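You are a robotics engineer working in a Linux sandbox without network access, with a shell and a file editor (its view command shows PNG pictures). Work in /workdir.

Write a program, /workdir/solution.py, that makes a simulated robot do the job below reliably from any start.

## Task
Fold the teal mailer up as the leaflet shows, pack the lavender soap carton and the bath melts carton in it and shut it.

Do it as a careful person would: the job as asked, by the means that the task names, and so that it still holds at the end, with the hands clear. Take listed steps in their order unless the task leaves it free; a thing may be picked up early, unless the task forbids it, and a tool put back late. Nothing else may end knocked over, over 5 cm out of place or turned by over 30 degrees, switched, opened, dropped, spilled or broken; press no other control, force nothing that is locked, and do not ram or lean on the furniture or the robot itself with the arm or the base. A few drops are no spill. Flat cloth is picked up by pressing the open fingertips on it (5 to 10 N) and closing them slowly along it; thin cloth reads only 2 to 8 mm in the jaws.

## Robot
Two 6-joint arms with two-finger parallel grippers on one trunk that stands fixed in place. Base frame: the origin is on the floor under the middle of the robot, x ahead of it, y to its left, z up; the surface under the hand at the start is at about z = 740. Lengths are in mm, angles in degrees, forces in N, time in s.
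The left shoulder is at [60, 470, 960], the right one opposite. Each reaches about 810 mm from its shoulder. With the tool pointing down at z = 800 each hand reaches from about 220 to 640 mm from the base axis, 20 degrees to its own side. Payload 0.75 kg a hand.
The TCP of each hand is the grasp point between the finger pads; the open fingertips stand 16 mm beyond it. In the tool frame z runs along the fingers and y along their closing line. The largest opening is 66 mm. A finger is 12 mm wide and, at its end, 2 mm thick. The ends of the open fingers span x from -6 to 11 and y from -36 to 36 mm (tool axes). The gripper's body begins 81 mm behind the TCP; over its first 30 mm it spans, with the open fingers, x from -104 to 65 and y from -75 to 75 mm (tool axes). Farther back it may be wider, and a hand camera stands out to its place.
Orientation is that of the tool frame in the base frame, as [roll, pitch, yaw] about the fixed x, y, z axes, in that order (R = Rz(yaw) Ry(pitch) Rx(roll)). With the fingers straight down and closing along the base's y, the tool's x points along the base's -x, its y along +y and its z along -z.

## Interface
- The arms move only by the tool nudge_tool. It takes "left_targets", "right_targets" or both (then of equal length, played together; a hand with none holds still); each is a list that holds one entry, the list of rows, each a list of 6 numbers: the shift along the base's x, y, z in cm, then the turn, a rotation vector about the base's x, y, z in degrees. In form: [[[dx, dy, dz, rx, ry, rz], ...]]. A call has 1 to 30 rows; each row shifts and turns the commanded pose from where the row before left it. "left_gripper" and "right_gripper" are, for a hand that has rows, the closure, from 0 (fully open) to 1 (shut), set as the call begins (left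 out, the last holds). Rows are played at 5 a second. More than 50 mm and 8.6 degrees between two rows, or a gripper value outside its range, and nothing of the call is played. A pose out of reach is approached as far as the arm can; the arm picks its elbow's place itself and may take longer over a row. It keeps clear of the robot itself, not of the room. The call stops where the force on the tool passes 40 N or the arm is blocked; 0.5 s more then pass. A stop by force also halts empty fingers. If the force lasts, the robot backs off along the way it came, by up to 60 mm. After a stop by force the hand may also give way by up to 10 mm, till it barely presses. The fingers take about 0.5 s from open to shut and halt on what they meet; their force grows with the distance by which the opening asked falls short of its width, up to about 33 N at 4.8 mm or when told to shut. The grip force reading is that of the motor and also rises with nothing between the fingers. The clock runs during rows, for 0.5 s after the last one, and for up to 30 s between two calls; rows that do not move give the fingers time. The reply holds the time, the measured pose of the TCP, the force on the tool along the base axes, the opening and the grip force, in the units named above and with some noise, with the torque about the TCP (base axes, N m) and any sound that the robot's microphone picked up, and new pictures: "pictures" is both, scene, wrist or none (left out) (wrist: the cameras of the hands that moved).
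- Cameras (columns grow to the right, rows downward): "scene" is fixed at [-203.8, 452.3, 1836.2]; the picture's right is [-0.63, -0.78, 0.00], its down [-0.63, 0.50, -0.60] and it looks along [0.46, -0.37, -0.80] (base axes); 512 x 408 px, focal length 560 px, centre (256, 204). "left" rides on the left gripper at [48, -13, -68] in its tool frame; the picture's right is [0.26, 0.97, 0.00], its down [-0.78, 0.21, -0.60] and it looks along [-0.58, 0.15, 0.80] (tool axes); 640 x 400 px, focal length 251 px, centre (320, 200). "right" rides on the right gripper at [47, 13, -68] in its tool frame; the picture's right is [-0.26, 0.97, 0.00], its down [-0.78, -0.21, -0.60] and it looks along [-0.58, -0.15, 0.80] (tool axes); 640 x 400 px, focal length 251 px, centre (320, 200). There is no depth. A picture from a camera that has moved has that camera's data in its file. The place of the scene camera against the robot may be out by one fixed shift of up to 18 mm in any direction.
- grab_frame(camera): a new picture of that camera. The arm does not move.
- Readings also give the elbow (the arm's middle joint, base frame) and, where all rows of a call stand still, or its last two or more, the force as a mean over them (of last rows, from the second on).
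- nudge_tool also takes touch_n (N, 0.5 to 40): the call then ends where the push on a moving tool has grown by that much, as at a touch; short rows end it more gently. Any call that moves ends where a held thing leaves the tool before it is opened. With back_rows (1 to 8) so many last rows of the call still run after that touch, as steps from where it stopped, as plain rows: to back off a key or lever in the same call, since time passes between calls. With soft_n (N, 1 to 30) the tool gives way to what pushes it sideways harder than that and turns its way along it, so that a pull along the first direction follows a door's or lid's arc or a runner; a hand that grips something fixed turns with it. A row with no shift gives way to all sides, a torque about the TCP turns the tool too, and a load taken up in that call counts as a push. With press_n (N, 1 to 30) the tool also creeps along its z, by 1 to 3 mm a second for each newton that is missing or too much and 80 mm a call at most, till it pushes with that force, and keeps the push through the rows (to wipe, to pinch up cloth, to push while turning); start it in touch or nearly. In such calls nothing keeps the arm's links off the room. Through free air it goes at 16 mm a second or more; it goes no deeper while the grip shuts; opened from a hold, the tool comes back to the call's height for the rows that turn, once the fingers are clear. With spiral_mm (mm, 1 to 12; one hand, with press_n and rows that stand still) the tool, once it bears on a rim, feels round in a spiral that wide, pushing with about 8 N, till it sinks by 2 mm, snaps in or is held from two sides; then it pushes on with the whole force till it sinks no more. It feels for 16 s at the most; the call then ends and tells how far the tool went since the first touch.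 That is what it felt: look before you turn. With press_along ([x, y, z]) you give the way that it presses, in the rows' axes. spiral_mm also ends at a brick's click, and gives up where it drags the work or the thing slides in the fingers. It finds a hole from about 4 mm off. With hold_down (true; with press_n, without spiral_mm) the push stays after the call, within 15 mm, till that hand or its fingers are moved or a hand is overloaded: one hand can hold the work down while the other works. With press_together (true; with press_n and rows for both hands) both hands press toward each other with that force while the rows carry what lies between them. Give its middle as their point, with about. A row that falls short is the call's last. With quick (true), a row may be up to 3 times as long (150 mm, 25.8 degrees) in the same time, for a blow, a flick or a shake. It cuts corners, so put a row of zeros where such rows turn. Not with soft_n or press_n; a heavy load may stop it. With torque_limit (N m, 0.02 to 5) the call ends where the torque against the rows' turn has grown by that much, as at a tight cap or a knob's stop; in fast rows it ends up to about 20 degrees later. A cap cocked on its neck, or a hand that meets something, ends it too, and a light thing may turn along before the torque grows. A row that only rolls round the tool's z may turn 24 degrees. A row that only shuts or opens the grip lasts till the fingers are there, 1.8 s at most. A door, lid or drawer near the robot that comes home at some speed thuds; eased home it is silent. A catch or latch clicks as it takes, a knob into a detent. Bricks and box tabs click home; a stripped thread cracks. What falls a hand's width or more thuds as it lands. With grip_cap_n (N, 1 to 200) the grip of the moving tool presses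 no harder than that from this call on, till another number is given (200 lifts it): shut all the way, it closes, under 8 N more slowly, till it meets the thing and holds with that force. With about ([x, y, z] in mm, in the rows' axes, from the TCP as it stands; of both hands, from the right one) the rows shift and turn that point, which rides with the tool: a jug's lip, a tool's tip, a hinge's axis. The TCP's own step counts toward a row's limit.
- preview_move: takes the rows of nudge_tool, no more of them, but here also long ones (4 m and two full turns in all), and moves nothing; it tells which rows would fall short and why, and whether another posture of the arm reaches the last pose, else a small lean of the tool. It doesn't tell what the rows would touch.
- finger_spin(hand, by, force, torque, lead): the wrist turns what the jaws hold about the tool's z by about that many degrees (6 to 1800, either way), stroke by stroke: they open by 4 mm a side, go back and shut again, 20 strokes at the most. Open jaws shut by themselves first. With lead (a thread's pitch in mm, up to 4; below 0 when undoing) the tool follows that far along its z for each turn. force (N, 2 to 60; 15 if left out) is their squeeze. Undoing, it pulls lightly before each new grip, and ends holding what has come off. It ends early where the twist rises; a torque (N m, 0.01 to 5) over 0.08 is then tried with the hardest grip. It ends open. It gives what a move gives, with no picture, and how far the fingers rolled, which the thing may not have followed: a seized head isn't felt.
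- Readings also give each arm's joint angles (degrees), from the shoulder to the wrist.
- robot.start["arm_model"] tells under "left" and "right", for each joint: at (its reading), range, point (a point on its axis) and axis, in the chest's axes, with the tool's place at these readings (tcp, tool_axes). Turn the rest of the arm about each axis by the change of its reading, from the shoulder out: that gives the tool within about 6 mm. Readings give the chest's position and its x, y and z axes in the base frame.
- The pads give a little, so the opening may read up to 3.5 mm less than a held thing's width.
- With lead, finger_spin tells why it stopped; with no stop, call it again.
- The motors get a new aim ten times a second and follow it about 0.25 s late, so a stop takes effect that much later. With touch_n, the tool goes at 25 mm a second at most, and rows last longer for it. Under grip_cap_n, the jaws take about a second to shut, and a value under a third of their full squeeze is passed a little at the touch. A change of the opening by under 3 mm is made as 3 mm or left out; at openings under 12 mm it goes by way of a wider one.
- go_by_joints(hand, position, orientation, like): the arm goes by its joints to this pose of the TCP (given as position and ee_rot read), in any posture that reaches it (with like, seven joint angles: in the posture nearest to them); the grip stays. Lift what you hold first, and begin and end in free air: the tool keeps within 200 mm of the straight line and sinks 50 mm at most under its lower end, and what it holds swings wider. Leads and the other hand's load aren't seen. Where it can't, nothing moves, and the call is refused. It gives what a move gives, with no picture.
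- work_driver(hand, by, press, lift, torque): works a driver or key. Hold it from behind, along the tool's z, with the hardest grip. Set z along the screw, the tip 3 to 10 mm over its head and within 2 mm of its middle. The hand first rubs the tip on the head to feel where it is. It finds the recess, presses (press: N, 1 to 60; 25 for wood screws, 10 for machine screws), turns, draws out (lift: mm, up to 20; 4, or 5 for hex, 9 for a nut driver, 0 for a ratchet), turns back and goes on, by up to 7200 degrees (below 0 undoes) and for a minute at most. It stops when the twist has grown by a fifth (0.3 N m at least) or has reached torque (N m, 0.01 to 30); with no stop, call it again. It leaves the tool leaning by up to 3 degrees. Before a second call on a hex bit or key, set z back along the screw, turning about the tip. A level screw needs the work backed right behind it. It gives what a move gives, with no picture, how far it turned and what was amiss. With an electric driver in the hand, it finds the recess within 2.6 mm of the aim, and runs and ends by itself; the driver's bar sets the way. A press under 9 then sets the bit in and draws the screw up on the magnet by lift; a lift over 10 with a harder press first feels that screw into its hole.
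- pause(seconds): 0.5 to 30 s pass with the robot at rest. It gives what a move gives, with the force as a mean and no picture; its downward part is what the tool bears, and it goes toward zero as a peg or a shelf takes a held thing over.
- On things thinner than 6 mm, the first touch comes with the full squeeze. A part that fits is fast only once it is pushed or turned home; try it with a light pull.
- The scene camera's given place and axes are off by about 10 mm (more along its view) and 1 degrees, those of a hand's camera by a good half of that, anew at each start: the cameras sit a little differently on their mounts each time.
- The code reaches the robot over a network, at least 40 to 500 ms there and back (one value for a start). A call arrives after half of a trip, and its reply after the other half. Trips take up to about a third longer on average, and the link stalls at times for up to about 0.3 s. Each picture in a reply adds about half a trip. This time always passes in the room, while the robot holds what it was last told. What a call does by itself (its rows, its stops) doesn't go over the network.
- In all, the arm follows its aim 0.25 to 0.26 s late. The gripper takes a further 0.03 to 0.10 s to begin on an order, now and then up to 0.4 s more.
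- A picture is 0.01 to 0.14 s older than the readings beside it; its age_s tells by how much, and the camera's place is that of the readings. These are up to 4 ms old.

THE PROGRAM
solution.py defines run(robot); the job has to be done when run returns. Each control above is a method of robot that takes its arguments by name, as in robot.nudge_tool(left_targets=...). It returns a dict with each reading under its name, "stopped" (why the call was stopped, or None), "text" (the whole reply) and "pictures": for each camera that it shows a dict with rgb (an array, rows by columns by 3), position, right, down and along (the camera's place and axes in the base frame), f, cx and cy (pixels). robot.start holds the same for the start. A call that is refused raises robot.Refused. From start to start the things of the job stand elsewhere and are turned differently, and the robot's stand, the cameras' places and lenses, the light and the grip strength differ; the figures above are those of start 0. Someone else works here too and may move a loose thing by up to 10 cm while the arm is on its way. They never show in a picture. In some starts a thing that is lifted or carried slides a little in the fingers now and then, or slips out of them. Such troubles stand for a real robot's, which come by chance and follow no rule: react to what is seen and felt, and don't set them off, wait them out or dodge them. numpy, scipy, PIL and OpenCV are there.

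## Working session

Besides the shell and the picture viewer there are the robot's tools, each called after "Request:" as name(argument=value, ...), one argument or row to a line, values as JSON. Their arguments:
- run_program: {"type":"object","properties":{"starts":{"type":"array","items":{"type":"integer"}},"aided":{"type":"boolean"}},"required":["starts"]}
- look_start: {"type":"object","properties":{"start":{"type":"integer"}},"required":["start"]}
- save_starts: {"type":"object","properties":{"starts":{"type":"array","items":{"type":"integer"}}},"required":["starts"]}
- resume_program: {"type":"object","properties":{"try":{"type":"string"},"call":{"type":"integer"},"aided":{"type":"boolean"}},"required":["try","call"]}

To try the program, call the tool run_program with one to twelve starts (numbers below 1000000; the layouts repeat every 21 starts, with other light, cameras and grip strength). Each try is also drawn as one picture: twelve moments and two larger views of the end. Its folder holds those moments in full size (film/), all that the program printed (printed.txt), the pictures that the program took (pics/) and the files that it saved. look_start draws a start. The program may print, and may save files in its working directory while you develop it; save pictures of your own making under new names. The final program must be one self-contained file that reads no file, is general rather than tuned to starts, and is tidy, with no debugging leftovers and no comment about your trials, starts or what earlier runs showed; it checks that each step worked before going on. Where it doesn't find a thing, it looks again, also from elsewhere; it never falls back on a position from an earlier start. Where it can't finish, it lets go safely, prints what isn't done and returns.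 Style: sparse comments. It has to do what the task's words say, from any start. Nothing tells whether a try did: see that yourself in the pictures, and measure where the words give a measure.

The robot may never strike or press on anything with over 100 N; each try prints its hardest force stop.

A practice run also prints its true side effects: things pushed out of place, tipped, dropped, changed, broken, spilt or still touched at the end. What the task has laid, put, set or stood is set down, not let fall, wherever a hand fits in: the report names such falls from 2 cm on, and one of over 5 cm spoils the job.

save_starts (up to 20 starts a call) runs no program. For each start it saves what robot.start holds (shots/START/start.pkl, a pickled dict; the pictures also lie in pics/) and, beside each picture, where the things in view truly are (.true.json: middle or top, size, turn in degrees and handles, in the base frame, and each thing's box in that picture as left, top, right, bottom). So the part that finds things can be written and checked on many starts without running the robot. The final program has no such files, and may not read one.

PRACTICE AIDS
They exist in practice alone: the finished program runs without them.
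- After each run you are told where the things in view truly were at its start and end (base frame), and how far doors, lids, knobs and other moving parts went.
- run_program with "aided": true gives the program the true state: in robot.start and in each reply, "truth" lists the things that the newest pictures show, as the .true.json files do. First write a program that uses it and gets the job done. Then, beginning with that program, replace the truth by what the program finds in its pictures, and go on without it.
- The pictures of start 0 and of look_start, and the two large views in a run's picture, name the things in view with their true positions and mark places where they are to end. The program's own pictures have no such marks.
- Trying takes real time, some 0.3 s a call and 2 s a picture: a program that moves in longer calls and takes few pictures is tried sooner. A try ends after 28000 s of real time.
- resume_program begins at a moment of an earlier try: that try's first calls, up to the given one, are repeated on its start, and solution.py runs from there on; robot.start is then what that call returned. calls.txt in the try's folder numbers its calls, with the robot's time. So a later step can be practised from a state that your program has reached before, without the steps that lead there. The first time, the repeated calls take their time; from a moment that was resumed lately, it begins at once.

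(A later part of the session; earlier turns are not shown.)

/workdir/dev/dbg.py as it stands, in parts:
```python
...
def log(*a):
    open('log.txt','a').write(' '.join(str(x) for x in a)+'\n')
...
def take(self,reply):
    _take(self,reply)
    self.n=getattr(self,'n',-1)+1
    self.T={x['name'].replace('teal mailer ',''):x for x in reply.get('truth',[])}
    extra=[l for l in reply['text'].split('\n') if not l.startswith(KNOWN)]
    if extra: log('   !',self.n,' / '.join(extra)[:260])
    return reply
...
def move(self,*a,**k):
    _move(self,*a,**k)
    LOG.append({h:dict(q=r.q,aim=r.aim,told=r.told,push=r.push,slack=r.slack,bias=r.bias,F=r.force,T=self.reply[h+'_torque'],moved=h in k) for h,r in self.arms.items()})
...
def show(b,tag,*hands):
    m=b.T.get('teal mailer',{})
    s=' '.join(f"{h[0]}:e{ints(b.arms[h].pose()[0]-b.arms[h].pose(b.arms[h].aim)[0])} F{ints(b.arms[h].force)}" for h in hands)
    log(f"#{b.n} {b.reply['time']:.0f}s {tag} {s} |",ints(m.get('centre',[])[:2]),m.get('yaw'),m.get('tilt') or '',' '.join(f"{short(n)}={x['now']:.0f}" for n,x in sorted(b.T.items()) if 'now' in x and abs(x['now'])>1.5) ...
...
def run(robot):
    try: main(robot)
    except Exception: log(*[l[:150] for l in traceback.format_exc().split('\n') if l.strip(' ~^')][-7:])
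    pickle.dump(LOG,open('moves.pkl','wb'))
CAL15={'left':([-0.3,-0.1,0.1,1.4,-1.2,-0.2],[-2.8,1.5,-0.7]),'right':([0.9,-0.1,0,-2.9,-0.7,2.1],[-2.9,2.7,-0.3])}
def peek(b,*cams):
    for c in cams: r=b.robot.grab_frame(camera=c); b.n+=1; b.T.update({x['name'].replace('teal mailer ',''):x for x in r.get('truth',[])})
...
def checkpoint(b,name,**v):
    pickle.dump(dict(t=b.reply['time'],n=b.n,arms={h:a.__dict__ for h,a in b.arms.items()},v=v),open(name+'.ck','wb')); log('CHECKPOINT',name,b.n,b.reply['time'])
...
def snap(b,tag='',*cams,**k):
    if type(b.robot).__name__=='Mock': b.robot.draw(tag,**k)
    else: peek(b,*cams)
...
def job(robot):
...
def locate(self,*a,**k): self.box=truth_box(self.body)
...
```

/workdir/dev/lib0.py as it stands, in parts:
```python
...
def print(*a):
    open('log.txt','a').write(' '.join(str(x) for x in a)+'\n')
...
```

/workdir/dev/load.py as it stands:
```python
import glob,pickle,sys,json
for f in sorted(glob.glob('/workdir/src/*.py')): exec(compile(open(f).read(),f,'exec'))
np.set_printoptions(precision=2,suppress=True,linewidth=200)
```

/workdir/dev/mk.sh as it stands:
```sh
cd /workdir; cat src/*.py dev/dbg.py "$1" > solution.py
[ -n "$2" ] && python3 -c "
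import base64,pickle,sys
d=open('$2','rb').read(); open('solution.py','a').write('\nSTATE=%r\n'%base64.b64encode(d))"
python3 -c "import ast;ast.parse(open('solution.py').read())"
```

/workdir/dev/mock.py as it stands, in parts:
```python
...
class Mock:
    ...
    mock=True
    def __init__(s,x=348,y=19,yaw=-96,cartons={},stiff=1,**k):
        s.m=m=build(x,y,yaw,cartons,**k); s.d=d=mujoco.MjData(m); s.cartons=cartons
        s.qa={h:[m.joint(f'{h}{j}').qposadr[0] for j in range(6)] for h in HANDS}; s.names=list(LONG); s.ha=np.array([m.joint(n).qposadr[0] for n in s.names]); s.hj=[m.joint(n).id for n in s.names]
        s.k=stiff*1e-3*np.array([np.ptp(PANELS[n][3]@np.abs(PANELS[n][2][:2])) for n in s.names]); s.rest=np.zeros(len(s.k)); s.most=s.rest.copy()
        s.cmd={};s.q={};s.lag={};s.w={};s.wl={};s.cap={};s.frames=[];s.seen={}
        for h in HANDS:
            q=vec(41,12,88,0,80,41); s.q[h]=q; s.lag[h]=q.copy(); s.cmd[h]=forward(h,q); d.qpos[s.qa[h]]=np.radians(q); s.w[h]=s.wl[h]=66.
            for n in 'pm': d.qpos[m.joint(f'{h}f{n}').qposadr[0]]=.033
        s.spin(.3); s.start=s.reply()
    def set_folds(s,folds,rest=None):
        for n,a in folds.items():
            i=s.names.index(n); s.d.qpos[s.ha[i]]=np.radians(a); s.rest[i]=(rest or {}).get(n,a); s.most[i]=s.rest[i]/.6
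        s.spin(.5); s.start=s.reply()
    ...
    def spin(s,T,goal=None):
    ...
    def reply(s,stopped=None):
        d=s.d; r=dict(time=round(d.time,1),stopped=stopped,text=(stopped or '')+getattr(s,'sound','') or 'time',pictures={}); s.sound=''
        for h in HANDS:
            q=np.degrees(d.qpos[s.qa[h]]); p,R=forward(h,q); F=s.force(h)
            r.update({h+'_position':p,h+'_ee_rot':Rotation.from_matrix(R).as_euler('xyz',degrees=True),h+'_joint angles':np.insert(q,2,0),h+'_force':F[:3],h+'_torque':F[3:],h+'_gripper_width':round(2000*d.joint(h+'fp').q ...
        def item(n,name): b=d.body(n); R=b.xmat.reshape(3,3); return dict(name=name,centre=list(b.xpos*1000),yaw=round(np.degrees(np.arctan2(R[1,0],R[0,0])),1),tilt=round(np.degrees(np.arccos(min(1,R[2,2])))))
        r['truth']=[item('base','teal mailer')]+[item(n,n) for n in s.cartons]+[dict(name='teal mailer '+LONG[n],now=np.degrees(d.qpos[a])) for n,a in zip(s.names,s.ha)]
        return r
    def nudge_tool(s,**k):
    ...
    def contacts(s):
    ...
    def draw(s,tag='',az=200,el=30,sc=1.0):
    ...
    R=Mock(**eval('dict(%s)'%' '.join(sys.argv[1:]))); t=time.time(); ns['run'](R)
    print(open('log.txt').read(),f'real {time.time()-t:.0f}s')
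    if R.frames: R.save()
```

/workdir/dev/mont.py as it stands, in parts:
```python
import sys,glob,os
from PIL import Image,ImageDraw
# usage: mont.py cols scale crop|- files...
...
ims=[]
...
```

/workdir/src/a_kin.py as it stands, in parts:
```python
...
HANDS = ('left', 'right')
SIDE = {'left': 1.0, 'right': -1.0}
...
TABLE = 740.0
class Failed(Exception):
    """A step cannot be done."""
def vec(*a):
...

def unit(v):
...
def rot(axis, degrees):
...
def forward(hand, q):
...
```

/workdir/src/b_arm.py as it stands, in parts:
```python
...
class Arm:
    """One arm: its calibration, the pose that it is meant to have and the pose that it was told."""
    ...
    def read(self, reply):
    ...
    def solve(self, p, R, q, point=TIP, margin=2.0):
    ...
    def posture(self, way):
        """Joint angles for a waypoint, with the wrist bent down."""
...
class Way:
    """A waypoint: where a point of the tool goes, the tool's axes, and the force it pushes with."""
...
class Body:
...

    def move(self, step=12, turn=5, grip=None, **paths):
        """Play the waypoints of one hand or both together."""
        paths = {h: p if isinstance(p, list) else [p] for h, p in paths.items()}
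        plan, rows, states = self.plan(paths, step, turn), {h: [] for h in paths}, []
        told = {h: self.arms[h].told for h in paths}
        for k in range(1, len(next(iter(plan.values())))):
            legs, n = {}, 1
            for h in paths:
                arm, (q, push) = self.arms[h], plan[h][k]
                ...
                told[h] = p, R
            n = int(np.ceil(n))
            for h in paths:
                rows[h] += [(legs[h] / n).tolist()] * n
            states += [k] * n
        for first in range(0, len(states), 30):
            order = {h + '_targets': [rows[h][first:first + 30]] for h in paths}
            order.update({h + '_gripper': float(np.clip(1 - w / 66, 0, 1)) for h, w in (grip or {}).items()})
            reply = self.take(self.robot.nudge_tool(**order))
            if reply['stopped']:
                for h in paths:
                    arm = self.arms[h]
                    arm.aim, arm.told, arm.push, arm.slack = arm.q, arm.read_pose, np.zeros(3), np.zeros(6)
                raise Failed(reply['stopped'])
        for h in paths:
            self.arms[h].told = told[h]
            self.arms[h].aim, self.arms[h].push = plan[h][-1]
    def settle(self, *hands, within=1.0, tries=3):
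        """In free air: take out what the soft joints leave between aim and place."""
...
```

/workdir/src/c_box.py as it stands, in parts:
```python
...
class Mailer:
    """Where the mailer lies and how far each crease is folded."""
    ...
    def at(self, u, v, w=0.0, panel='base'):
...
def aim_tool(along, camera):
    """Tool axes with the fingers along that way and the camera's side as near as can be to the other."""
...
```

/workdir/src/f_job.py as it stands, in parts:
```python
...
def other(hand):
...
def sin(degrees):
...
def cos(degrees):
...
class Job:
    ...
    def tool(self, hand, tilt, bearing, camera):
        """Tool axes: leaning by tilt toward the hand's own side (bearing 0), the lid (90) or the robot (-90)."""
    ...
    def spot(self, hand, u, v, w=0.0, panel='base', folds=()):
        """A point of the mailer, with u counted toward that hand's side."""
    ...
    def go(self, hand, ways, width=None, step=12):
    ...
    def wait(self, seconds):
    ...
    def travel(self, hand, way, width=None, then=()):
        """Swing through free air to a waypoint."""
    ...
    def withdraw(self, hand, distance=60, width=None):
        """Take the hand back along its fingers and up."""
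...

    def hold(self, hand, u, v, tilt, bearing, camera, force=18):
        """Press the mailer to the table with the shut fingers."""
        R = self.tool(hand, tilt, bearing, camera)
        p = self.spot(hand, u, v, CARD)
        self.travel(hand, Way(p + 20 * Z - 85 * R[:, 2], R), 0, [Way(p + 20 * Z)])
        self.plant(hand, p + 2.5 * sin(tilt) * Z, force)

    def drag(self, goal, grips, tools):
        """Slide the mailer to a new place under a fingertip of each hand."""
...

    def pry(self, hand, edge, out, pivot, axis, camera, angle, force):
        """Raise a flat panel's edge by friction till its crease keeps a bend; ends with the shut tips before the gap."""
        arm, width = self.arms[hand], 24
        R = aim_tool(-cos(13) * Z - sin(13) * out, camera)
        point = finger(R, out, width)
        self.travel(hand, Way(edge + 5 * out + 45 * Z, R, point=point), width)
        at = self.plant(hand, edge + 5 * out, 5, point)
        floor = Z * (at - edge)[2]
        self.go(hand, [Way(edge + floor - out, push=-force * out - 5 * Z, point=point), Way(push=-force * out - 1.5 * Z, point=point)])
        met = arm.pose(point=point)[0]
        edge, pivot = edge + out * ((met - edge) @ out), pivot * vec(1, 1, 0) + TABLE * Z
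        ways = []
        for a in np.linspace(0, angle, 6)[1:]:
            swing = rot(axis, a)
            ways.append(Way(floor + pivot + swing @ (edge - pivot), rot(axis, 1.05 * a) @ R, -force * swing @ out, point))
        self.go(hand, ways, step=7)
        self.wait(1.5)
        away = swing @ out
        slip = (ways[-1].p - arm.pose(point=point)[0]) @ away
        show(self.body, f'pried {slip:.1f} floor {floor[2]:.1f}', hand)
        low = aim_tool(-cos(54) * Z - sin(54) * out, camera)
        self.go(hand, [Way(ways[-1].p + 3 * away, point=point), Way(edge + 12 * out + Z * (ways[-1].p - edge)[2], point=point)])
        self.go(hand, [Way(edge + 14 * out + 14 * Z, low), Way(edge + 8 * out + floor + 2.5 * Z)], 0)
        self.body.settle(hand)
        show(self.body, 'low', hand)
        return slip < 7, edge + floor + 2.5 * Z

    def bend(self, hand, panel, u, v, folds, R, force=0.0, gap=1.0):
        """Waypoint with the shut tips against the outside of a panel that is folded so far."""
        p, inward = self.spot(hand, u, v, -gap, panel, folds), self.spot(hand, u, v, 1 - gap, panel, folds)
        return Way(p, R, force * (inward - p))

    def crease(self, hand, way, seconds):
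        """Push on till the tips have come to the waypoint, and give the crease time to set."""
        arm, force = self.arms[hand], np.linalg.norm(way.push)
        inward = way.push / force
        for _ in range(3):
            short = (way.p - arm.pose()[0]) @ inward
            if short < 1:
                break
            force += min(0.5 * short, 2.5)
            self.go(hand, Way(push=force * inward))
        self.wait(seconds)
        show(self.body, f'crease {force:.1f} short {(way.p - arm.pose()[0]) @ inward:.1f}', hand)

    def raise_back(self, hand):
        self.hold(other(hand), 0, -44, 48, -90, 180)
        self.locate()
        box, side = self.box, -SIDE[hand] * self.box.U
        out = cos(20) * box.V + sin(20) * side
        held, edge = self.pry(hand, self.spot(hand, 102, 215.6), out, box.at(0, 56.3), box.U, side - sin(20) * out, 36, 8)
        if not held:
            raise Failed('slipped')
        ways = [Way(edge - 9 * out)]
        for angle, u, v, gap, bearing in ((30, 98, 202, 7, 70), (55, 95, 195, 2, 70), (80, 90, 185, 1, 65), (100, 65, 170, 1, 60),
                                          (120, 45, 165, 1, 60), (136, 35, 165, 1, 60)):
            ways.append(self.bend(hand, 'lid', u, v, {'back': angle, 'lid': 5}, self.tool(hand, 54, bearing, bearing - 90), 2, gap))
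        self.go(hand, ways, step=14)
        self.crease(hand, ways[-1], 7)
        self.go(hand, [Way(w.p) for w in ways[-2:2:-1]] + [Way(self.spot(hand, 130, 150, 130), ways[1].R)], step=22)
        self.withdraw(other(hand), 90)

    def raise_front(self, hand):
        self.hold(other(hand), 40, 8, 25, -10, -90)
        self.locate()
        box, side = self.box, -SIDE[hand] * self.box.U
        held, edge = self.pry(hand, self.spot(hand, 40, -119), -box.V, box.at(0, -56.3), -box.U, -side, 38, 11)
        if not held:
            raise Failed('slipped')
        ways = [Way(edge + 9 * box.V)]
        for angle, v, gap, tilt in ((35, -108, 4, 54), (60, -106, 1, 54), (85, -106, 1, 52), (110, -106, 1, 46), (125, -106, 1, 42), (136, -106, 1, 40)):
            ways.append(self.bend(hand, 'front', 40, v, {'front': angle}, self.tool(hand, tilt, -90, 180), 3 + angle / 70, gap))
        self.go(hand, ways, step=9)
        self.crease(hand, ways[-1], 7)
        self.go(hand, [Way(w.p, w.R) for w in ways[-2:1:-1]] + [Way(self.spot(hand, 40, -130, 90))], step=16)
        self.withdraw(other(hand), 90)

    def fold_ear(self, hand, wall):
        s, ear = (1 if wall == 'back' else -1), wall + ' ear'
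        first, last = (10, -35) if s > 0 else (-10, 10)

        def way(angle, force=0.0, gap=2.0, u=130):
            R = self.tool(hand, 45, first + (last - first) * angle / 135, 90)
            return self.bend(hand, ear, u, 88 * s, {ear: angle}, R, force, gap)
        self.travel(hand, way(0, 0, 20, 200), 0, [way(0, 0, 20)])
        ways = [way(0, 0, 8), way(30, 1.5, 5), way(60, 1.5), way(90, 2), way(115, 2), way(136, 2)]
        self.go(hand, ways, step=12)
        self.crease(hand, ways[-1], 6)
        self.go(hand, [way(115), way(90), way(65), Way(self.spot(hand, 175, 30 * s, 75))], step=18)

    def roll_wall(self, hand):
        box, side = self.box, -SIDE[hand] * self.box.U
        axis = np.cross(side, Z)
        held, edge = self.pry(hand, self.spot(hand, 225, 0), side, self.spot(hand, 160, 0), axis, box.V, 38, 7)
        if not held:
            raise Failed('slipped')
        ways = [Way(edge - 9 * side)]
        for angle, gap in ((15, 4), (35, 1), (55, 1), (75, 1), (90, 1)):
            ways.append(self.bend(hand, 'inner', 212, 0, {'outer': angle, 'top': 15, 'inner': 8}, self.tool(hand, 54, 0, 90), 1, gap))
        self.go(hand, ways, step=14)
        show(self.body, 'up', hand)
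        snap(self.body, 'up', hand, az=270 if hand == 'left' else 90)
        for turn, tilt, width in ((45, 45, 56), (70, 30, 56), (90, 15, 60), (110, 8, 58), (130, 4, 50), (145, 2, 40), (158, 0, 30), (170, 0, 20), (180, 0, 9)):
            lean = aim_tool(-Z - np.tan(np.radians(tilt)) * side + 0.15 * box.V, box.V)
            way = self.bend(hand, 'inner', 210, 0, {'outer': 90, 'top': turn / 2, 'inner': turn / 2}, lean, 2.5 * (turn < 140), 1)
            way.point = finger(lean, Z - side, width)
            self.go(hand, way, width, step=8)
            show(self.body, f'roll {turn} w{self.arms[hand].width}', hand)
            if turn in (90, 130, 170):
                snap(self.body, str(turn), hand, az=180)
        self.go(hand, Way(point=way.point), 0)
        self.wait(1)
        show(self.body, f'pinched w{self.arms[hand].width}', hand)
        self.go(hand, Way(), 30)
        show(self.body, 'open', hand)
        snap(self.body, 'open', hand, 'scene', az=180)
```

```bash
cd /workdir && python3 - <<'E'
import json,glob,numpy as np
np.set_printoptions(precision=0,suppress=True,linewidth=200)
t=json.load(open(glob.glob('shots/0/**/*scene.true.json',recursive=True)[0]))
print(type(t), [x['name'] for x in (t if isinstance(t,list) else t['things'])])
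exec(open('dev/load.py').read())
a=Arm('left')
def q(p,R):
    best=None
    for r in (0,110,-110):
      for j5 in (60,):
        qq,e=a.solve(p,R,vec(45,10,100,0,j5,r))
        if e<3 and (best is None or abs(qq[3])+abs(qq[5])/2+1000*(qq[4]<0)<best[0]): best=(abs(qq[3])+abs(qq[5])/2+1000*(qq[4]<0),qq)
    return None if best is None else best[1][3:]
for yaw in (-135,-150,-165,-180):
    m=Mailer(360,0,yaw)
    print(yaw,[q(m.at(-40,-119),aim_tool(-cos(t)*Z+sin(t)*m.V,m.U)) for t in (0,13,25,35,45,54)])
E
python3 dev/mont.py 4 0.8 - $(for i in 0 1 2 4 7 9 12 15; do ls shots/$i/pics/*scene.png; done)
```

```text
<class 'dict'> ['teal mailer', 'lavender soap carton', 'teal mailer inside', 'bath melts carton', 'teal mailer left lid wing', 'teal mailer left back ear', 'teal mailer lid', 'teal mailer left wall top', 'teal mailer left outer wall', 'teal mailer back wall', 'teal mailer left inner wall', 'teal mailer right wall top', 'teal mailer right inner wall', 'teal mailer tuck flap', 'teal mailer right outer wall', 'teal mailer right back ear']
-135 [array([ -0.  ,  44.41, 100.15]), array([ -6.13,  24.66, 106.72]), array([-45.96,   7.51, 147.38]), array([-145.2 ,   14.24, -112.28]), array([-158.58,   31.38,  -97.34]), array([-161.44,   47.61,  -92.64])]
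-150 [array([ 0.  , 45.98, 81.07]), array([ 5.12, 25.99, 75.62]), array([36.03,  8.03, 44.04]), array([145.92,  12.63, -66.73]), array([160.47,  29.71, -82.55]), array([163.45,  45.86, -87.04])]
-165 [array([ 0.  , 48.99, 62.79]), array([12.51, 31.51, 49.7 ]), array([44.69, 19.32, 16.08]), array([ 91.37,  19.85, -32.48]), array([118.2 ,  30.47, -61.86]), array([127.78,  42.92, -74.27])]
-180 [array([ 0.  , 53.32, 45.58]), array([15.31, 39.77, 30.18]), array([39.29, 32.17,  5.1 ]), array([ 63.9 ,  32.2 , -21.04]), array([ 83.76,  38.03, -42.89]), array([ 95.09,  46.28, -56.23])]
```

View /workdir/tmp/m.png

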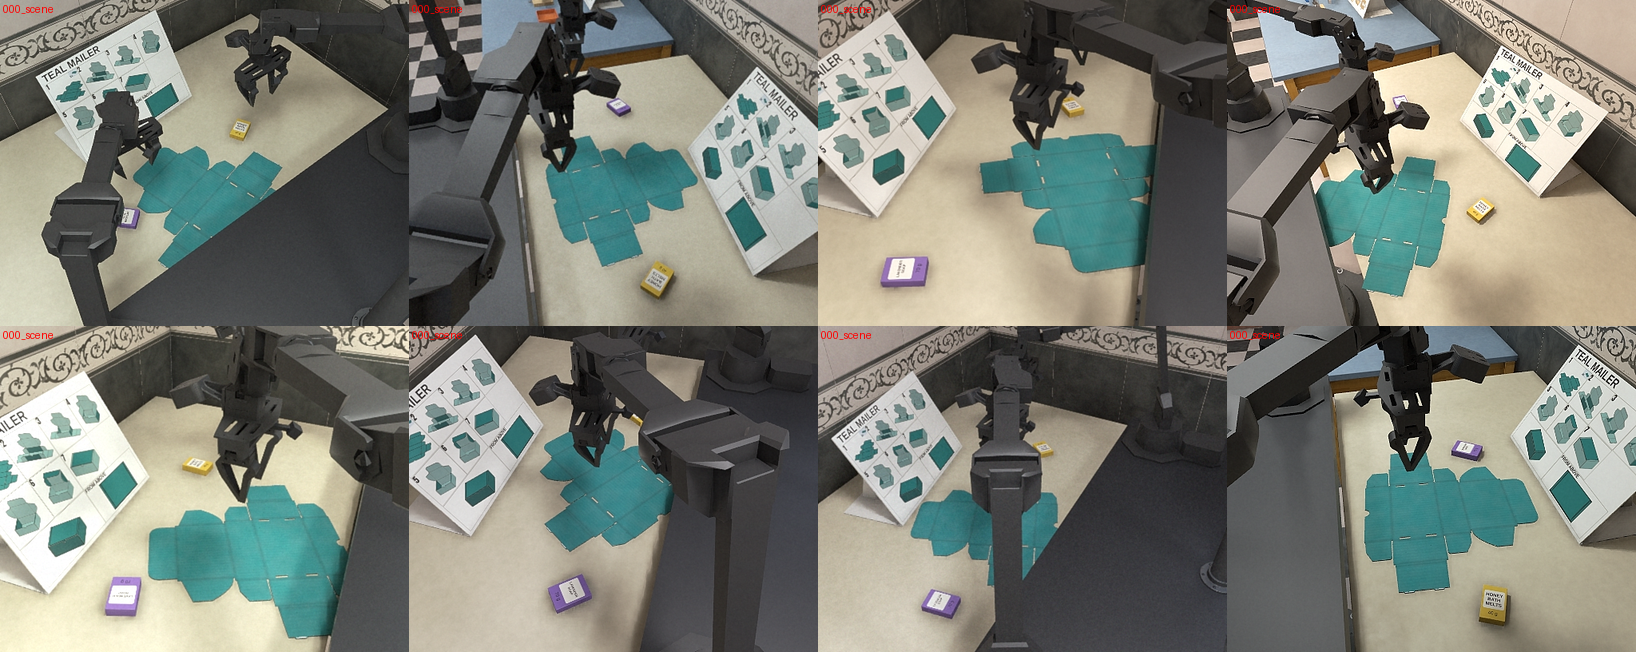

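```bash
cd /workdir && python3 - <<'E'
s=open('src/f_job.py').read()
def cut(s,a,b,new):
    i=s.index(a); k=s.index(b,i+5); return s[:i]+new+s[k:]
s=s.replace("def pry(self, hand, edge, out, pivot, axis, camera, angle, force):","def pry(self, hand, edge, out, pivot, axis, camera, angle, force, tilt=54, seconds=1.5):")
s=s.replace("self.wait(1.5)\n        away","self.wait(seconds)\n        away").replace("aim_tool(-cos(54) * Z - sin(54) * out, camera)","aim_tool(-cos(tilt) * Z - sin(tilt) * out, camera)")
s=s.replace("rot(axis, 1.05 * a) @ R","rot(axis, a) @ R")
s=s.replace("""[Way(ways[-1].p + 3 * away, point=point), Way(edge + 12 * out + Z * (ways[-1].p - edge)[2], point=point)])
        self.go(hand, [Way(edge + 14 * out + 14 * Z, low), Way(edge + 8 * out + floor + 2.5 * Z)], 0)""","""[Way(ways[-1].p + 3 * away, point=point), Way(edge + 14 * out + Z * (ways[-1].p - edge + 5)[2], R, point=point)])
        self.go(hand, [Way(edge + 18 * out + 24 * Z, low), Way(edge + 8 * out + floor + 2.5 * Z)], 0)""")
s=cut(s,"    def raise_back","    def fold_ear",'''    def raise_back(self, hand):
        self.hold(other(hand), 10, -30, 48, 0, 90)
        self.locate()
        box, side = self.box, -SIDE[hand] * self.box.U
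        out = cos(20) * box.V + sin(20) * side
        held, edge = self.pry(hand, self.spot(hand, 102, 215.6), out, box.at(0, 56.3), box.U, side - sin(20) * out, 36, 8)
        if not held:
            raise Failed('slipped')

        def way(angle, u, v, gap, bearing, force=1.5):
            return self.bend(hand, 'lid', u, v, {'back': angle, 'lid': 5}, self.tool(hand, 54, bearing, bearing - 90), force, gap)
        self.go(hand, [Way(edge - 9 * out), way(25, 99, 204, 8, 70), way(50, 96, 197, 3, 65), way(80, 92, 190, 1, 55)], step=14)
        show(self.body, '80', hand)
        self.go(hand, [way(50, 96, 195, 3, 60, 0), way(20, 96, 185, 8, 60, 0)], step=22)
        show(self.body, 'rel', hand)
        self.withdraw(other(hand))
        self.locate()
        self.hold(other(hand), 150, 10, 40, 8, 90)
        self.locate()
        ways = [way(50, 92, 185, 3, 55), way(80, 75, 178, 1, 50), way(100, 55, 170, 1, 45, 2), way(120, 40, 165, 1, 40, 2.4), way(136, 35, 165, 1, 35, 2.5)]
        self.go(hand, ways, step=14)
        self.crease(hand, ways[-1], 7)
        self.go(hand, [Way(w.p, w.R) for w in ways[-2::-1]] + [Way(self.spot(hand, 190, 130, 130), self.tool(hand, 45, 20, -70))], step=22)
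        self.withdraw(other(hand))

    def raise_front(self, hand):
        self.hold(other(hand), 55, 5, 28, -5, 0)
        self.locate()
        box, side = self.box, -SIDE[hand] * self.box.U
        held, edge = self.pry(hand, self.spot(hand, 55, -119), -box.V, box.at(0, -56.3), -box.U, -side, 55, 11, 30, 3)
        if not held:
            raise Failed('slipped')
        ways = [Way(edge + 3 * Z + 10 * box.V)]
        for angle, v, gap, tilt, force in ((30, -104, 12, 30, 4), (55, -102, 7, 30, 4), (80, -104, 2, 30, 4), (105, -106, 1, 28, 4.5), (122, -106, 1, 24, 5), (136, -106, 1, 20, 5)):
            ways.append(self.bend(hand, 'front', 55, v, {'front': angle}, self.tool(hand, tilt, -90, 180), force, gap))
        ways[1].push = ways[2].push = force * unit(box.V + 0.3 * Z)
        for w in ways:
            self.go(hand, w, step=9)
            show(self.body, 'carry', hand)
        self.crease(hand, ways[-1], 7)
        self.go(hand, [Way(w.p, w.R) for w in ways[-2:1:-1]] + [Way(self.spot(hand, 55, -120, 100))], step=16)
        self.withdraw(other(hand), 90)

''')
open('src/f_job.py','w').write(s)
E
cat > dev/e18.py <<'E'
def main(robot):
    j,b=job(robot); h='right'; o='left'
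    j.drag(Mailer(297,-20,-112),{'left':(-70,20),'right':(70,20)},{x:j.tool(x,30,0,0) for x in HANDS}); peek(b,'scene'); j.locate(); show(b,'at')
    checkpoint(b,'p1')
    j.raise_back(h); peek(b,'scene'); j.locate(); show(b,'back'); snap(b,'back')
    checkpoint(b,'back')
    j.drag(Mailer(445,0,-90),{'left':(-70,-5),'right':(70,-5)},{x:j.tool(x,28,0,0) for x in HANDS}); peek(b,'scene'); j.locate(); show(b,'at')
    checkpoint(b,'p2')
    j.raise_front(h); peek(b,'scene'); j.locate(); show(b,'front'); snap(b,'front')
    checkpoint(b,'front')
E
sh dev/mk.sh dev/e18.py && python3 dev/mock.py
```

```text
#12 21s dragged l:e0,2,0 F0,9,10 r:e4,-2,0 F8,3,11 | 303,-19 -106.2   
#15 24s at  | 303,-20 -106.2   
CHECKPOINT p1 15 24.1
#27 54s pried 23.6 floor 0.4 r:e-18,16,-6 F2,2,0 | 303,-20 -106.1  L=15 r_tipm~table:20 r_tipm~right wing:8
  File "solution.py", line 591, in move     _move(self,*a,**k)   File "solution.py", line 234, in move     plan, rows, states = self.plan(paths, step, turn), {h: [] for h in paths}, []   File "solution.py", line 227, in plan     raise Failed(f'the {h} arm cannot reach {np.round(p0 + d * t)} ({error:.0f}, {q.round()})') sol.Failed: the right arm cannot reach [ 493. -186.  781.] (14, [ 19.  68.  35.  37. 102. -35.])
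 real 9s
```

```bash
cd /workdir && python3 - <<'E'
s=open('src/f_job.py').read()
def cut(s,a,b,new):
    i=s.index(a); k=s.index(b,i+5); return s[:i]+new+s[k:]
s=s.replace("force, tilt=54, seconds=1.5):","force, seconds=1.5):").replace("; ends with the shut tips before the gap.",". Gives the table's height as felt, or None.")
s=cut(s,"        low = aim_tool","    def bend",'''        self.go(hand, [Way(ways[-1].p + 3 * away, point=point), Way(edge + 14 * out + Z * (ways[-1].p - edge + 5)[2], R, point=point)], step=16)
        return floor if slip < 7 else None

    def hook(self, hand, edge, out, R, depth=9):
        """Slip the shut tips along the table under a raised edge."""
        self.travel(hand, Way(edge + 24 * out + 30 * Z, R), 0, [Way(edge + 10 * out + 3 * Z)])
        self.body.settle(hand)
        show(self.body, 'low', hand)
        return Way(edge - depth * out + 3 * Z)

''')
s=cut(s,"        held, edge = self.pry(hand, self.spot(hand, 102","        self.withdraw(other(hand))",'''        floor = self.pry(hand, self.spot(hand, 102, 215.6), out, box.at(0, 56.3), box.U, side - sin(20) * out, 36, 8)
        floor = cheat(self, floor, {'back': 6})

        def way(angle, u, v, gap, tilt, bearing=0, force=1.5):
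            return self.bend(hand, 'lid', u, v, {'back': angle, 'lid': 8}, self.tool(hand, tilt, bearing, bearing - 90), force, gap)
        under = self.hook(hand, self.spot(hand, 77, 258) + floor, side, self.tool(hand, 54, 0, -90), 10)
        self.go(hand, [under, way(25, 60, 258, 8, 66), way(50, 56, 255, 8, 70), way(80, 55, 250, 8, 70)], step=14)
        show(self.body, '80', hand)
        self.go(hand, [way(50, 55, 250, 8, 70, 0, 0), way(25, 60, 240, 10, 70, 0, 0), way(25, 90, 190, 25, 75, 15, 0)], step=22)
        show(self.body, 'rel', hand)
''')
s=s.replace("ways = [way(50, 92, 185, 3, 55), way(80, 75, 178, 1, 50), way(100, 55, 170, 1, 45, 2), way(120, 40, 165, 1, 40, 2.4), way(136, 35, 165, 1, 35, 2.5)]",
"ways = [way(50, 70, 180, 6, 72, 20), way(80, 55, 176, 3, 65, 30), way(105, 40, 170, 1, 50, 30, 2), way(120, 30, 166, 1, 40, 25, 2.4), way(136, 25, 166, 1, 35, 15, 2.5)]")
s=s.replace("{'back': angle, 'lid': 8}","{'back': angle, 'lid': 8 if v > 200 else 4}")
s=s.replace("[Way(w.p, w.R) for w in ways[-2::-1]] + [Way(self.spot(hand, 190, 130, 130), self.tool(hand, 45, 20, -70))]","[Way(w.p, w.R) for w in ways[-2:0:-1]] + [way(60, 80, 180, 3, 65, 20, 0), way(60, 190, 180, 3, 50, 0, 0)]")
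s=cut(s,"        held, edge = self.pry(hand, self.spot(hand, 55","        for angle, v, gap, tilt, force",'''        floor = self.pry(hand, self.spot(hand, 55, -119), -box.V, box.at(0, -56.3), -box.U, -side, 55, 11, 3)
        floor = cheat(self, floor, {'front': 27})
        ways = [self.hook(hand, self.spot(hand, 55, -113) + floor + 3 * Z, -box.V, self.tool(hand, 30, -90, 180), 5)]
''')
s=cut(s,"        held, edge = self.pry(hand, self.spot(hand, 225","        for angle, gap in",'''        floor = self.pry(hand, self.spot(hand, 225, 0), side, self.spot(hand, 160, 0), axis, box.V, 40, 7)
        floor = cheat(self, floor, {hand + ' top': 15})
        ways = [self.hook(hand, self.spot(hand, 223, 0) + floor, side, self.tool(hand, 54, 0, 90))]
''')
open('src/f_job.py','w').write(s)
open('dev/dbg.py','a').write('''
def cheat(j,floor,folds):
    if floor is not None: return floor
    if type(j.robot).__name__!='Mock': raise Failed('slipped')
    j.robot.set_folds(folds); return .4*Z
''')
E
sh dev/mk.sh dev/e18.py && python3 dev/mock.py
```

```text
#12 21s dragged l:e0,2,0 F0,9,10 r:e4,-2,0 F8,3,11 | 303,-19 -106.2   
#15 24s at  | 303,-20 -106.2   
CHECKPOINT p1 15 24.1
#27 54s pried 23.6 floor 0.4 r:e-18,16,-6 F2,2,0 | 303,-20 -106.1  L=15 r_tipm~table:20 r_tipm~right wing:8
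#29 61s low r:e0,0,0 F-3,-1,2 | 303,-20 -106.1  BW=5 L=16 
#30 66s 80 r:e-1,0,-2 F4,1,-2 | 303,-19 -105.6  BW=61 L=38 TF=2 r_fingerp~tuck:4 r_fingerm~tuck:2
#31 69s rel r:e0,0,0 F-3,0,2 | 303,-19 -105.6  BW=25 L=20 r_fingerm~tuck:2 r_fingerp~tuck:3
#41 93s crease 4.2 short -1.9 r:e-4,0,1 F2,-1,5 | 302,-18 -105.9  BW=124 L=32 TF=-2 r_fingerp~right wing:2 r_tipp~right wing:1 r_tipp~lid:9 r_tipm~lid:9 tuck~deck:6
#44 100s back  | 302,-17 -105.7  BW=72 L=24 r_tipp~lid:2 r_tipm~lid:2 tuck~deck:2
CHECKPOINT back 44 99.5
#54 124s dragged l:e6,6,0 F-7,3,9 r:e4,-4,0 F-8,-4,10 | 442,-1 -95.7  BW=72 L=24 
#57 127s at  | 442,-1 -95.7  BW=72 L=24 r_rail~right wing:1
CHECKPOINT p2 57 127.1
  File "solution.py", line 592, in move     _move(self,*a,**k)   File "solution.py", line 234, in move     plan, rows, states = self.plan(paths, step, turn), {h: [] for h in paths}, []   File "solution.py", line 227, in plan     raise Failed(f'the {h} arm cannot reach {np.round(p0 + d * t)} ({error:.0f}, {q.round()})') sol.Failed: the right arm cannot reach [351. -47. 777.] (10, [ 43.  68.  35.  28. 102. 138.])
 real 22s
```

```bash
cd /workdir && sed -i 's/out, 36, 8)/out, 33, 6.5)/; s/self.spot(hand, 55, -119)/self.spot(hand, 72, -119)/; s/self.spot(hand, 55, -113)/self.spot(hand, 72, -113)/; s/'"'front', 55, v"'/'"'front', 72, v"'/; s/self.spot(hand, 55, -120, 100)/self.spot(hand, 72, -120, 100)/; s/-side, 55, 11, 3)/-side, 50, 11, 3)/' src/f_job.py && sed -i 's/Mailer(445,0,-90)/Mailer(438,-30,-86)/' dev/e18.py && sh dev/mk.sh dev/e18.py && python3 dev/mock.py stiff=1.2
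```

```text
#12 21s dragged l:e-1,1,0 F0,9,10 r:e4,-2,0 F8,3,11 | 302,-19 -106.3   
#15 24s at  | 302,-20 -106.4   
CHECKPOINT p1 15 24.1
#27 54s pried 0.6 floor 0.4 r:e0,-1,-2 F8,0,2 | 302,-20 -106.4  BW=27 L=7 RLW=2 r_tipm~table:30 r_tipm~right wing:7
#29 60s low r:e0,0,0 F-3,-1,2 | 302,-20 -106.5  BW=10 r_tipm~right wing:6
#30 66s 80 r:e-1,-1,-3 F4,0,-2 | 303,-19 -105.3  BW=81 L=8 TF=2 r_fingerp~tuck:4
#31 69s rel r:e0,0,0 F-3,0,2 | 303,-19 -105.2  BW=36 r_fingerp~tuck:2 r_tipp~tuck:1
#39 91s crease 2.5 short -1.8 r:e-1,-2,-2 F2,0,2 | 303,-15 -105.3  BW=137 L=7 r_fingerp~right wing:8 r_carrp~right wing:27 r_tipp~right wing:3 r_tipp~lid:3 r_tipm~lid:4
#42 98s back  | 302,-15 -105.2  BW=79 r_tipp~lid:2 r_tipm~lid:2
CHECKPOINT back 42 97.6
#52 122s dragged l:e6,5,0 F-7,4,9 r:e4,-4,0 F-8,-3,9 | 436,-30 -92.5  BW=79 
#55 125s at  | 434,-31 -92.1  BW=79 
CHECKPOINT p2 55 125.2
#66 152s pried 18.7 floor 0.4 r:e18,-13,-9 F-5,-4,1 | 451,-27 -82.6  BW=79 r_tipm~table:28 r_tipm~front:10 r_tipp~front:6
   ! 69 force
    self.body.move(step=45, turn=12, grip=None if width is None else {hand: width},                    **{hand: [Way(q=self.arms[hand].posture(way), point=way.point), *then]})   File "solution.py", line 592, in move     _move(self,*a,**k)   File "solution.py", line 259, in move     raise Failed(reply['stopped']) sol.Failed: force
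 real 26s
```

```bash
cd /workdir && python3 - <<'E'
import json,glob,numpy as np
for s in range(21):
    T={}
    for f in glob.glob(f'shots/{s}/**/*.true.json',recursive=True):
        for x in json.load(open(f))['things']: T[x['name']]=x
    o=f'{s:2d} '
    m=T['teal mailer']; o+=f"{m['centre'][0]:.0f},{m['centre'][1]:.0f},{m['yaw']:.0f} | "
    for n,sy in(('lavender soap carton',470),('bath melts carton',-470)):
        if n in T:
            c=T[n]; x,y=c['centre'][:2]; sy=470*np.sign(y)
            o+=f"{x:.0f},{y:.0f} yaw {c['yaw']:.0f} d={np.hypot(x-60,y-sy):.0f} {c['size']} | "
        else: o+='? | '
    print(o)
print(T['lavender soap carton'],T['teal mailer inside'],T['teal mailer lid'],sep='\n')
E
```

```text
 0 256,21,-76 | 407,252 yaw 133 d=410 [52.0, 76.0, 19.0] | 447,-205 yaw -151 d=469 [46.0, 70.0, 18.0] | 
 1 375,124,-87 | 542,460 yaw 20 d=482 [52.0, 76.0, 19.0] | 445,-170 yaw 129 d=488 [46.0, 70.0, 18.0] | 
 2 350,-44,26 | 589,337 yaw -71 d=545 [52.0, 76.0, 19.0] | 415,-281 yaw 41 d=402 [46.0, 70.0, 18.0] | 
 3 303,68,-90 | 456,439 yaw -54 d=397 [52.0, 76.0, 19.0] | 558,-111 yaw 90 d=614 [46.0, 70.0, 18.0] | 
 4 394,-86,53 | 581,403 yaw -7 d=525 [52.0, 76.0, 19.0] | 595,-174 yaw -72 d=611 [46.0, 70.0, 18.0] | 
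 5 316,-83,-93 | 471,272 yaw 158 d=456 [52.0, 76.0, 19.0] | 479,-293 yaw 49 d=455 [46.0, 70.0, 18.0] | 
 6 316,-99,-124 | 464,170 yaw -92 d=503 [52.0, 76.0, 19.0] | 432,-434 yaw -76 d=374 [46.0, 70.0, 18.0] | 
 7 300,-89,-62 | 533,170 yaw 22 d=560 [52.0, 76.0, 19.0] | 594,-296 yaw -92 d=562 [46.0, 70.0, 18.0] | 
 8 299,-43,-65 | 574,165 yaw 53 d=598 [52.0, 76.0, 19.0] | 514,-342 yaw -55 d=472 [46.0, 70.0, 18.0] | 
 9 296,6,-123 | 341,318 yaw 131 d=319 [52.0, 76.0, 19.0] | 338,-290 yaw -126 d=331 [46.0, 70.0, 18.0] | 
10 305,35,-127 | 542,227 yaw 121 d=540 [52.0, 76.0, 19.0] | 310,-218 yaw -154 d=355 [46.0, 70.0, 18.0] | 
11 346,-169,-109 | 397,188 yaw -5 d=439 [52.0, 76.0, 19.0] | 397,-433 yaw 5 d=339 [46.0, 70.0, 18.0] | 
12 328,-29,-66 | 345,297 yaw -80 d=333 [52.0, 76.0, 19.0] | 418,-393 yaw 52 d=366 [46.0, 70.0, 18.0] | 
13 323,162,-89 | 576,294 yaw 135 d=545 [52.0, 76.0, 19.0] | 495,-261 yaw 167 d=483 [46.0, 70.0, 18.0] | 
14 308,-130,-101 | 420,263 yaw 120 d=415 [52.0, 76.0, 19.0] | 417,-412 yaw 115 d=362 [46.0, 70.0, 18.0] | 
15 348,19,-96 | 535,204 yaw 55 d=544 [52.0, 76.0, 19.0] | 442,-269 yaw -25 d=432 [46.0, 70.0, 18.0] | 
16 327,35,-122 | 380,497 yaw -108 d=321 [52.0, 76.0, 19.0] | 393,-262 yaw 37 d=393 [46.0, 70.0, 18.0] | 
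17 308,-80,-70 | 481,200 yaw -11 d=500 [52.0, 76.0, 19.0] | 383,-400 yaw 9 d=330 [46.0, 70.0, 18.0] | 
18 372,-116,-57 | 537,125 yaw -45 d=589 [52.0, 76.0, 19.0] | 422,-406 yaw -148 d=368 [46.0, 70.0, 18.0] | 
19 295,-127,-102 | 327,265 yaw 107 d=337 [52.0, 76.0, 19.0] | 518,-425 yaw 53 d=460 [46.0, 70.0, 18.0] | 
20 296,-79,-69 | 514,170 yaw 142 d=544 [52.0, 76.0, 19.0] | 507,-313 yaw 57 d=474 [46.0, 70.0, 18.0] | 
{'name': 'lavender soap carton', 'centre': [514.0, 170.0, 749.0], 'size': [52.0, 76.0, 19.0], 'yaw': 142.0, 'tilt': 0, 'foot_top_z': [740.0, 759.0], 'box': [322, 176, 376, 230]}
{'name': 'teal mailer inside', 'top': [300.0, -77.0, 743.0], 'size': [142.0, 86.0], 'yaw': -69.0}
{'name': 'teal mailer lid', 'centre': [459.0, -16.0, 741.0], 'moves': 'turns', 'axis': [0.36, -0.93, 0.0], 'pivot': [408.0, -36.0, 741.0], 'now': -0.0, 'shut_open': [90.0, 0.0], 'box': [147, 88, 300, 176]}
```

```bash
cd /workdir && python3 - <<'E'
s=open('src/b_arm.py').read()
s=s.replace("def move(self, step=12, turn=5, grip=None, **paths):","def move(self, step=12, turn=5, grip=None, squeeze=200, **paths):")
s=s.replace("            reply = self.take(self.robot.nudge_tool(**order))","            if grip:\n                order['grip_cap_n'] = squeeze\n            reply = self.take(self.robot.nudge_tool(**order))")
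open('src/b_arm.py','w').write(s)
s=open('src/f_job.py').read()
def cut(s,a,b,new):
    i=s.index(a); k=s.index(b,i+5); return s[:i]+new+s[k:]
s=s.replace("camera, force=18):","camera, force=25):")
s=cut(s,"        self.go(hand, [way(50, 55, 250","        self.withdraw(other(hand))",'''        self.go(hand, [way(50, 55, 250, 8, 70, 0, 0), way(22, 60, 250, 10, 70, 0, 0)], step=22)
        show(self.body, 'rel', hand)
''')
s=cut(s,"        ways = [way(50, 70, 180","        self.withdraw(other(hand))",'''        ways = [way(50, 55, 250, 8, 70), way(78, 55, 245, 6, 68, 15), way(95, 50, 205, 1, 60, 45), way(110, 40, 175, 1, 52, 50, 2),
                way(124, 30, 166, 1, 42, 40, 2.4), way(136, 25, 166, 1, 35, 30, 2.5)]
        self.go(hand, ways, step=16)
        self.crease(hand, ways[-1], 7)
        self.go(hand, [Way(w.p, w.R) for w in ways[-2:2:-1]] + [way(65, 50, 175, 3, 58, 55, 0), way(58, 190, 175, 3, 45, 30, 0)], step=22)
''')
s=s.replace("self.hold(other(hand), 55, 5, 28, -5, 0)","self.hold(other(hand), 0, 12, 45, -12, 90)").replace("hand, 72, -1","hand, 42, -1").replace("'front', 72, v","'front', 42, v")
s+='''
    def grasp_tools(self, hand, carton):
        """Tool axes that reach the carton across its short side, the most upright first."""
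        x, y, yaw, size = carton
        home = unit(vec(60 - x, 470 * SIDE[hand] - y, 0))
        long = rot(Z, yaw)[:, 1]
        for lean in (0, 10, 20, 30):
            back = unit(Z + np.tan(np.radians(lean)) * (long * (home @ long) + 0.4 * (home - long * (home @ long))))
            for camera in sorted((long, -long), key=lambda c: -c @ home):
                yield aim_tool(-back, camera)

    def carry_carton(self, hand, carton, goal, yaws, clear):
        """Take the carton and set it down at the goal, turned to one of these yaws."""
        arm, (x, y, yaw, size) = self.arms[hand], carton
        p = vec(x, y, TABLE + 6)
        for R, turn in ((R, rot(Z, to - yaw)) for R in self.grasp_tools(hand, carton) for to in yaws):
            try:
                q = [arm.posture(Way(at + z * Z, axes)) for at, axes in ((p, R), (goal, turn @ R)) for z in (0, clear)]
            except Failed:
                continue
            if max(np.abs(j[5]) for j in q) < 160 and max(j[1] for j in q) < 66:
                break
        else:
            raise Failed('a carton is out of reach')
        self.travel(hand, Way(p + 80 * Z, R), 66, [Way(p + 30 * Z)])
        self.body.settle(hand)
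        self.go(hand, Way(p), step=10)
        self.body.move(grip={hand: 0}, squeeze=9, **{hand: Way()})
        self.wait(0.7)
        show(self.body, f'gripped {arm.width}', hand)
        self.go(hand, [Way(p + 15 * Z), Way(p + clear * Z)], step=20)
        self.body.move(step=30, turn=10, **{hand: [Way(q=q[3]), Way(goal + 20 * Z)]})
        self.body.settle(hand)
        self.go(hand, Way(goal + 5 * Z), step=6)
        self.body.move(grip={hand: size[0] + 9}, **{hand: Way()})
        self.go(hand, [Way(goal + 25 * Z), Way(goal + clear * Z)], step=20)
'''
open('src/f_job.py','w').write(s)
open('dev/dbg.py','a').write('''
CARTONS={'left':'lavender soap carton','right':'bath melts carton'}
def truth_carton(b,h):
    c=b.T[CARTONS[h]]; return c['centre'][0],c['centre'][1],c['yaw'],(52,76,19) if h=='left' else (46,70,18)
''')
E
cat > dev/e18.py <<'E'
def main(robot):
    j,b=job(robot); h='right'; o='left'
    for x in HANDS:
        if CARTONS[x] in b.T: j.carry_carton(x,truth_carton(b,x),vec(300,430*SIDE[x],TABLE),(90,-90,0,180),70)
    j.drag(Mailer(297,-20,-112),{'left':(-70,20),'right':(70,20)},{x:j.tool(x,30,0,0) for x in HANDS}); peek(b,'scene'); j.locate(); show(b,'at')
    checkpoint(b,'p1')
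    j.raise_back(h); peek(b,'scene'); j.locate(); show(b,'back'); snap(b,'back')
    checkpoint(b,'back')
    j.drag(Mailer(438,-30,-86),{'left':(-70,-5),'right':(70,-5)},{x:j.tool(x,28,0,0) for x in HANDS}); peek(b,'scene'); j.locate(); show(b,'at')
    checkpoint(b,'p2')
    j.raise_front(h); peek(b,'scene'); j.locate(); show(b,'front'); snap(b,'front')
    checkpoint(b,'front')
E
sh dev/mk.sh dev/e18.py && python3 dev/mock.py "stiff=1.2,cartons={'lavender soap carton':(535,204,55,(52,76,19)),'bath melts carton':(558,-111-60,90,(46,70,18))}"
```

```text
#7 14s gripped 51.7 l:e0,0,0 F1,-1,4 | 348,19 -96.0   l_tipp~lavender soap carton:17 l_tipm~lavender soap carton:17
#18 40s gripped 45.7 r:e0,0,0 F1,1,5 | 348,19 -96.0   l_tipp~lavender soap carton:17 l_tipm~lavender soap carton:17 r_tipp~bath melts carton:34 r_tipm~bath melts carton:34
#33 76s dragged l:e-1,1,0 F0,9,10 r:e4,-2,0 F8,4,11 | 303,-20 -106.4   r_tipp~bath melts carton:17 r_tipm~bath melts carton:17
#36 78s at  | 303,-20 -106.4   
CHECKPOINT p1 36 78.5
#48 109s pried 0.6 floor 0.4 r:e0,-1,-2 F6,-2,1 | 302,-20 -106.5  BW=27 L=7 RLW=2 r_tipm~table:14 r_tipm~right wing:7
#50 115s low r:e0,0,0 F-3,-1,2 | 302,-20 -106.5  BW=10 r_tipm~right wing:6
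#51 121s 80 r:e-1,-1,-3 F4,0,-2 | 303,-19 -105.7  BW=81 L=8 TF=2 r_fingerp~tuck:5
#52 123s rel r:e0,0,0 F-3,-1,2 | 303,-19 -105.6  BW=36 r_fingerp~tuck:4
#60 148s crease 2.5 short -1.6 r:e-2,-1,-1 F3,1,1 | 301,-18 -106.2  BW=136 L=7 r_fingerp~tuck:3 r_tipp~tuck:2 r_tipm~tuck:2 r_tipp~lid:3 r_tipm~lid:3
#63 155s back  | 301,-17 -106.0  BW=79 r_tipp~lid:2 r_tipm~lid:2
CHECKPOINT back 63 155.4
#73 178s dragged l:e6,6,0 F-7,4,9 r:e4,-4,0 F-8,-3,10 | 436,-30 -92.6  BW=79 
#76 181s at  | 434,-31 -92.3  BW=79 
CHECKPOINT p2 76 181.0
#89 217s pried 22.2 floor 0.4 r:e22,-16,-10 F-5,-5,1 | 436,-32 -92.0  BW=77 FW=15 r_tipm~table:20 r_tipm~front:13 r_link3~tuck:2
   ! 92 force
    self.body.move(step=45, turn=12, grip=None if width is None else {hand: width},                    **{hand: [Way(q=self.arms[hand].posture(way), point=way.point), *then]})   File "solution.py", line 631, in move     _move(self,*a,**k)   File "solution.py", line 261, in move     raise Failed(reply['stopped']) sol.Failed: force
 real 35s
```

```bash
cd /workdir && python3 - <<'E'
s=open('dev/mock.py').read()
s=s.replace("stiff=1,**k):","stiff=1,folds=None,**k):").replace("""        s.spin(.3); s.start=s.reply()
    def set_folds""","""        if folds:
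            for h in HANDS:
                q=vec(20,0,100,0,80,20); s.q[h]=q; s.lag[h]=q.copy(); s.cmd[h]=forward(h,q); d.qpos[s.qa[h]]=np.radians(q)
            s.set_folds(folds)
        s.spin(.3); s.start=s.reply()
    def set_folds""")
s=s.replace("    print(open('log.txt').read(),","    print(open('log.txt').read(),R.contacts(),{h:np.degrees(R.d.qpos[R.qa[h]]).round() for h in HANDS},")
open('dev/mock.py','w').write(s)
s=open('dev/dbg.py').read()
s=s.replace("""    except Exception: log(*[l[:150] for l in traceback.format_exc().split('\\n') if l.strip(' ~^')][-7:])""","""    except Exception as e:
        log('EXC',repr(e),*[f'{f.name}:{f.lineno}' for f in traceback.extract_tb(e.__traceback__)][1:])
        if type(robot).__name__=='Mock': robot.draw('fail',az=270); robot.draw('fail',az=180)""")
open('dev/dbg.py','w').write(s)
E
cat > dev/e19.py <<'E'
def main(robot):
    j,b=job(robot); h='right'; o='left'
    j.raise_front(h); peek(b,'scene'); j.locate(); show(b,'front'); snap(b,'front')
    checkpoint(b,'front')
E
sh dev/mk.sh dev/e19.py && python3 dev/mock.py "x=434,y=-31,yaw=-91,stiff=1.2,folds={'back':76}"
```

```text
#15 37s pried 21.7 floor 0.4 r:e22,-16,-10 F-6,-5,1 | 436,-31 -90.7  BW=74 FW=15 r_tipm~table:19 r_tipm~front:13
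   ! 18 force
EXC Failed('force') main:714 raise_front:527 hook:472 travel:394 move:631 move:261
 r_bracket~deck:48 {'left': array([ 45.,  52.,  79.,  71.,  25., 167.]), 'right': array([ 67.,  32., 101., -34.,  44., -49.])} real 6s
```

```bash
cd /workdir && sed -i 's/self.tool(hand, 30, -90, 180), 5/self.tool(hand, 30, -90, -90), 3/; s/self.tool(hand, tilt, -90, 180)/self.tool(hand, tilt, -90, -90)/; s/rot(axis, a) @ R/rot(axis, 0.9 * a) @ R/' src/f_job.py && python3 - <<'E'
s=open('src/f_job.py').read()
s=s.replace("""        ways = [self.hook(hand, self.spot(hand, 42, -113)""","""        self.go(hand, Way(self.spot(hand, 42, -135, 75)), step=20)
        ways = [self.hook(hand, self.spot(hand, 42, -113)""")
open('src/f_job.py','w').write(s)
E
sh dev/mk.sh dev/e19.py && python3 dev/mock.py "x=434,y=-31,yaw=-91,stiff=1.2,folds={'back':76}"; sh dev/mk.sh dev/e18.py
```

```text
#15 37s pried 20.7 floor 0.4 r:e21,-16,-9 F-5,-4,1 | 436,-31 -90.7  BW=74 FW=17 r_tipm~table:19 r_tipm~front:12
#18 45s low r:e0,0,0 F-1,-3,2 | 435,-31 -90.6  BW=74 FW=27 r_cam~deck:32
#19 46s carry r:e-2,0,0 F-4,-5,3 | 435,-31 -90.5  BW=74 FW=27 r_fingerp~front:3
#20 47s carry r:e0,1,4 F-6,-1,0 | 435,-31 -90.6  BW=74 FW=40 r_fingerp~front:7 r_fingerm~front:4
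#21 48s carry r:e-8,-1,-8 F-7,0,-11 | 437,-30 -89.4  BW=74 FW=47 r_fingerp~front:8 r_fingerm~front:6 l_bracket~front:11
#22 50s carry r:e-16,-3,-14 F-11,-4,-8 | 444,-26 -85.4  BW=74 FW=52 l_bracket~front:21 r_fingerp~front:14 r_fingerm~front:3 r_tipp~front:14
#23 51s carry r:e-20,0,-14 F-15,-6,-4 | 457,-17 -80.3  BW=74 FW=53 l_bracket~front:27 r_tipp~front:18
#24 52s carry r:e-25,2,-10 F-19,-10,4 | 465,-10 -76.8  BW=75 FW=53 l_bracket~front:26 r_tipp~front:21
#25 53s carry r:e-29,5,-4 F-24,-14,12 | 470,-6 -74.8  BW=74 FW=52 l_bracket~front:23 r_tipp~front:29
#29 62s crease 12.5 short 9.7 r:e-22,5,-8 F-23,-9,13 | 478,-1 -72.2  BW=74 FW=49 l_bracket~front:21 r_tipp~front:26 r_fingerp~front:25
#32 69s front  | 462,-11 -72.1  BW=74 FW=30 l_bracket~front:16 r_tipp~front:10 r_fingerp~front:21
CHECKPOINT front 32 69.1
  {'left': array([ 40.,  36.,  96.,  71.,  28., 164.]), 'right': array([ 70.,  26., 100., -38.,  50.,  94.])} real 9s
```

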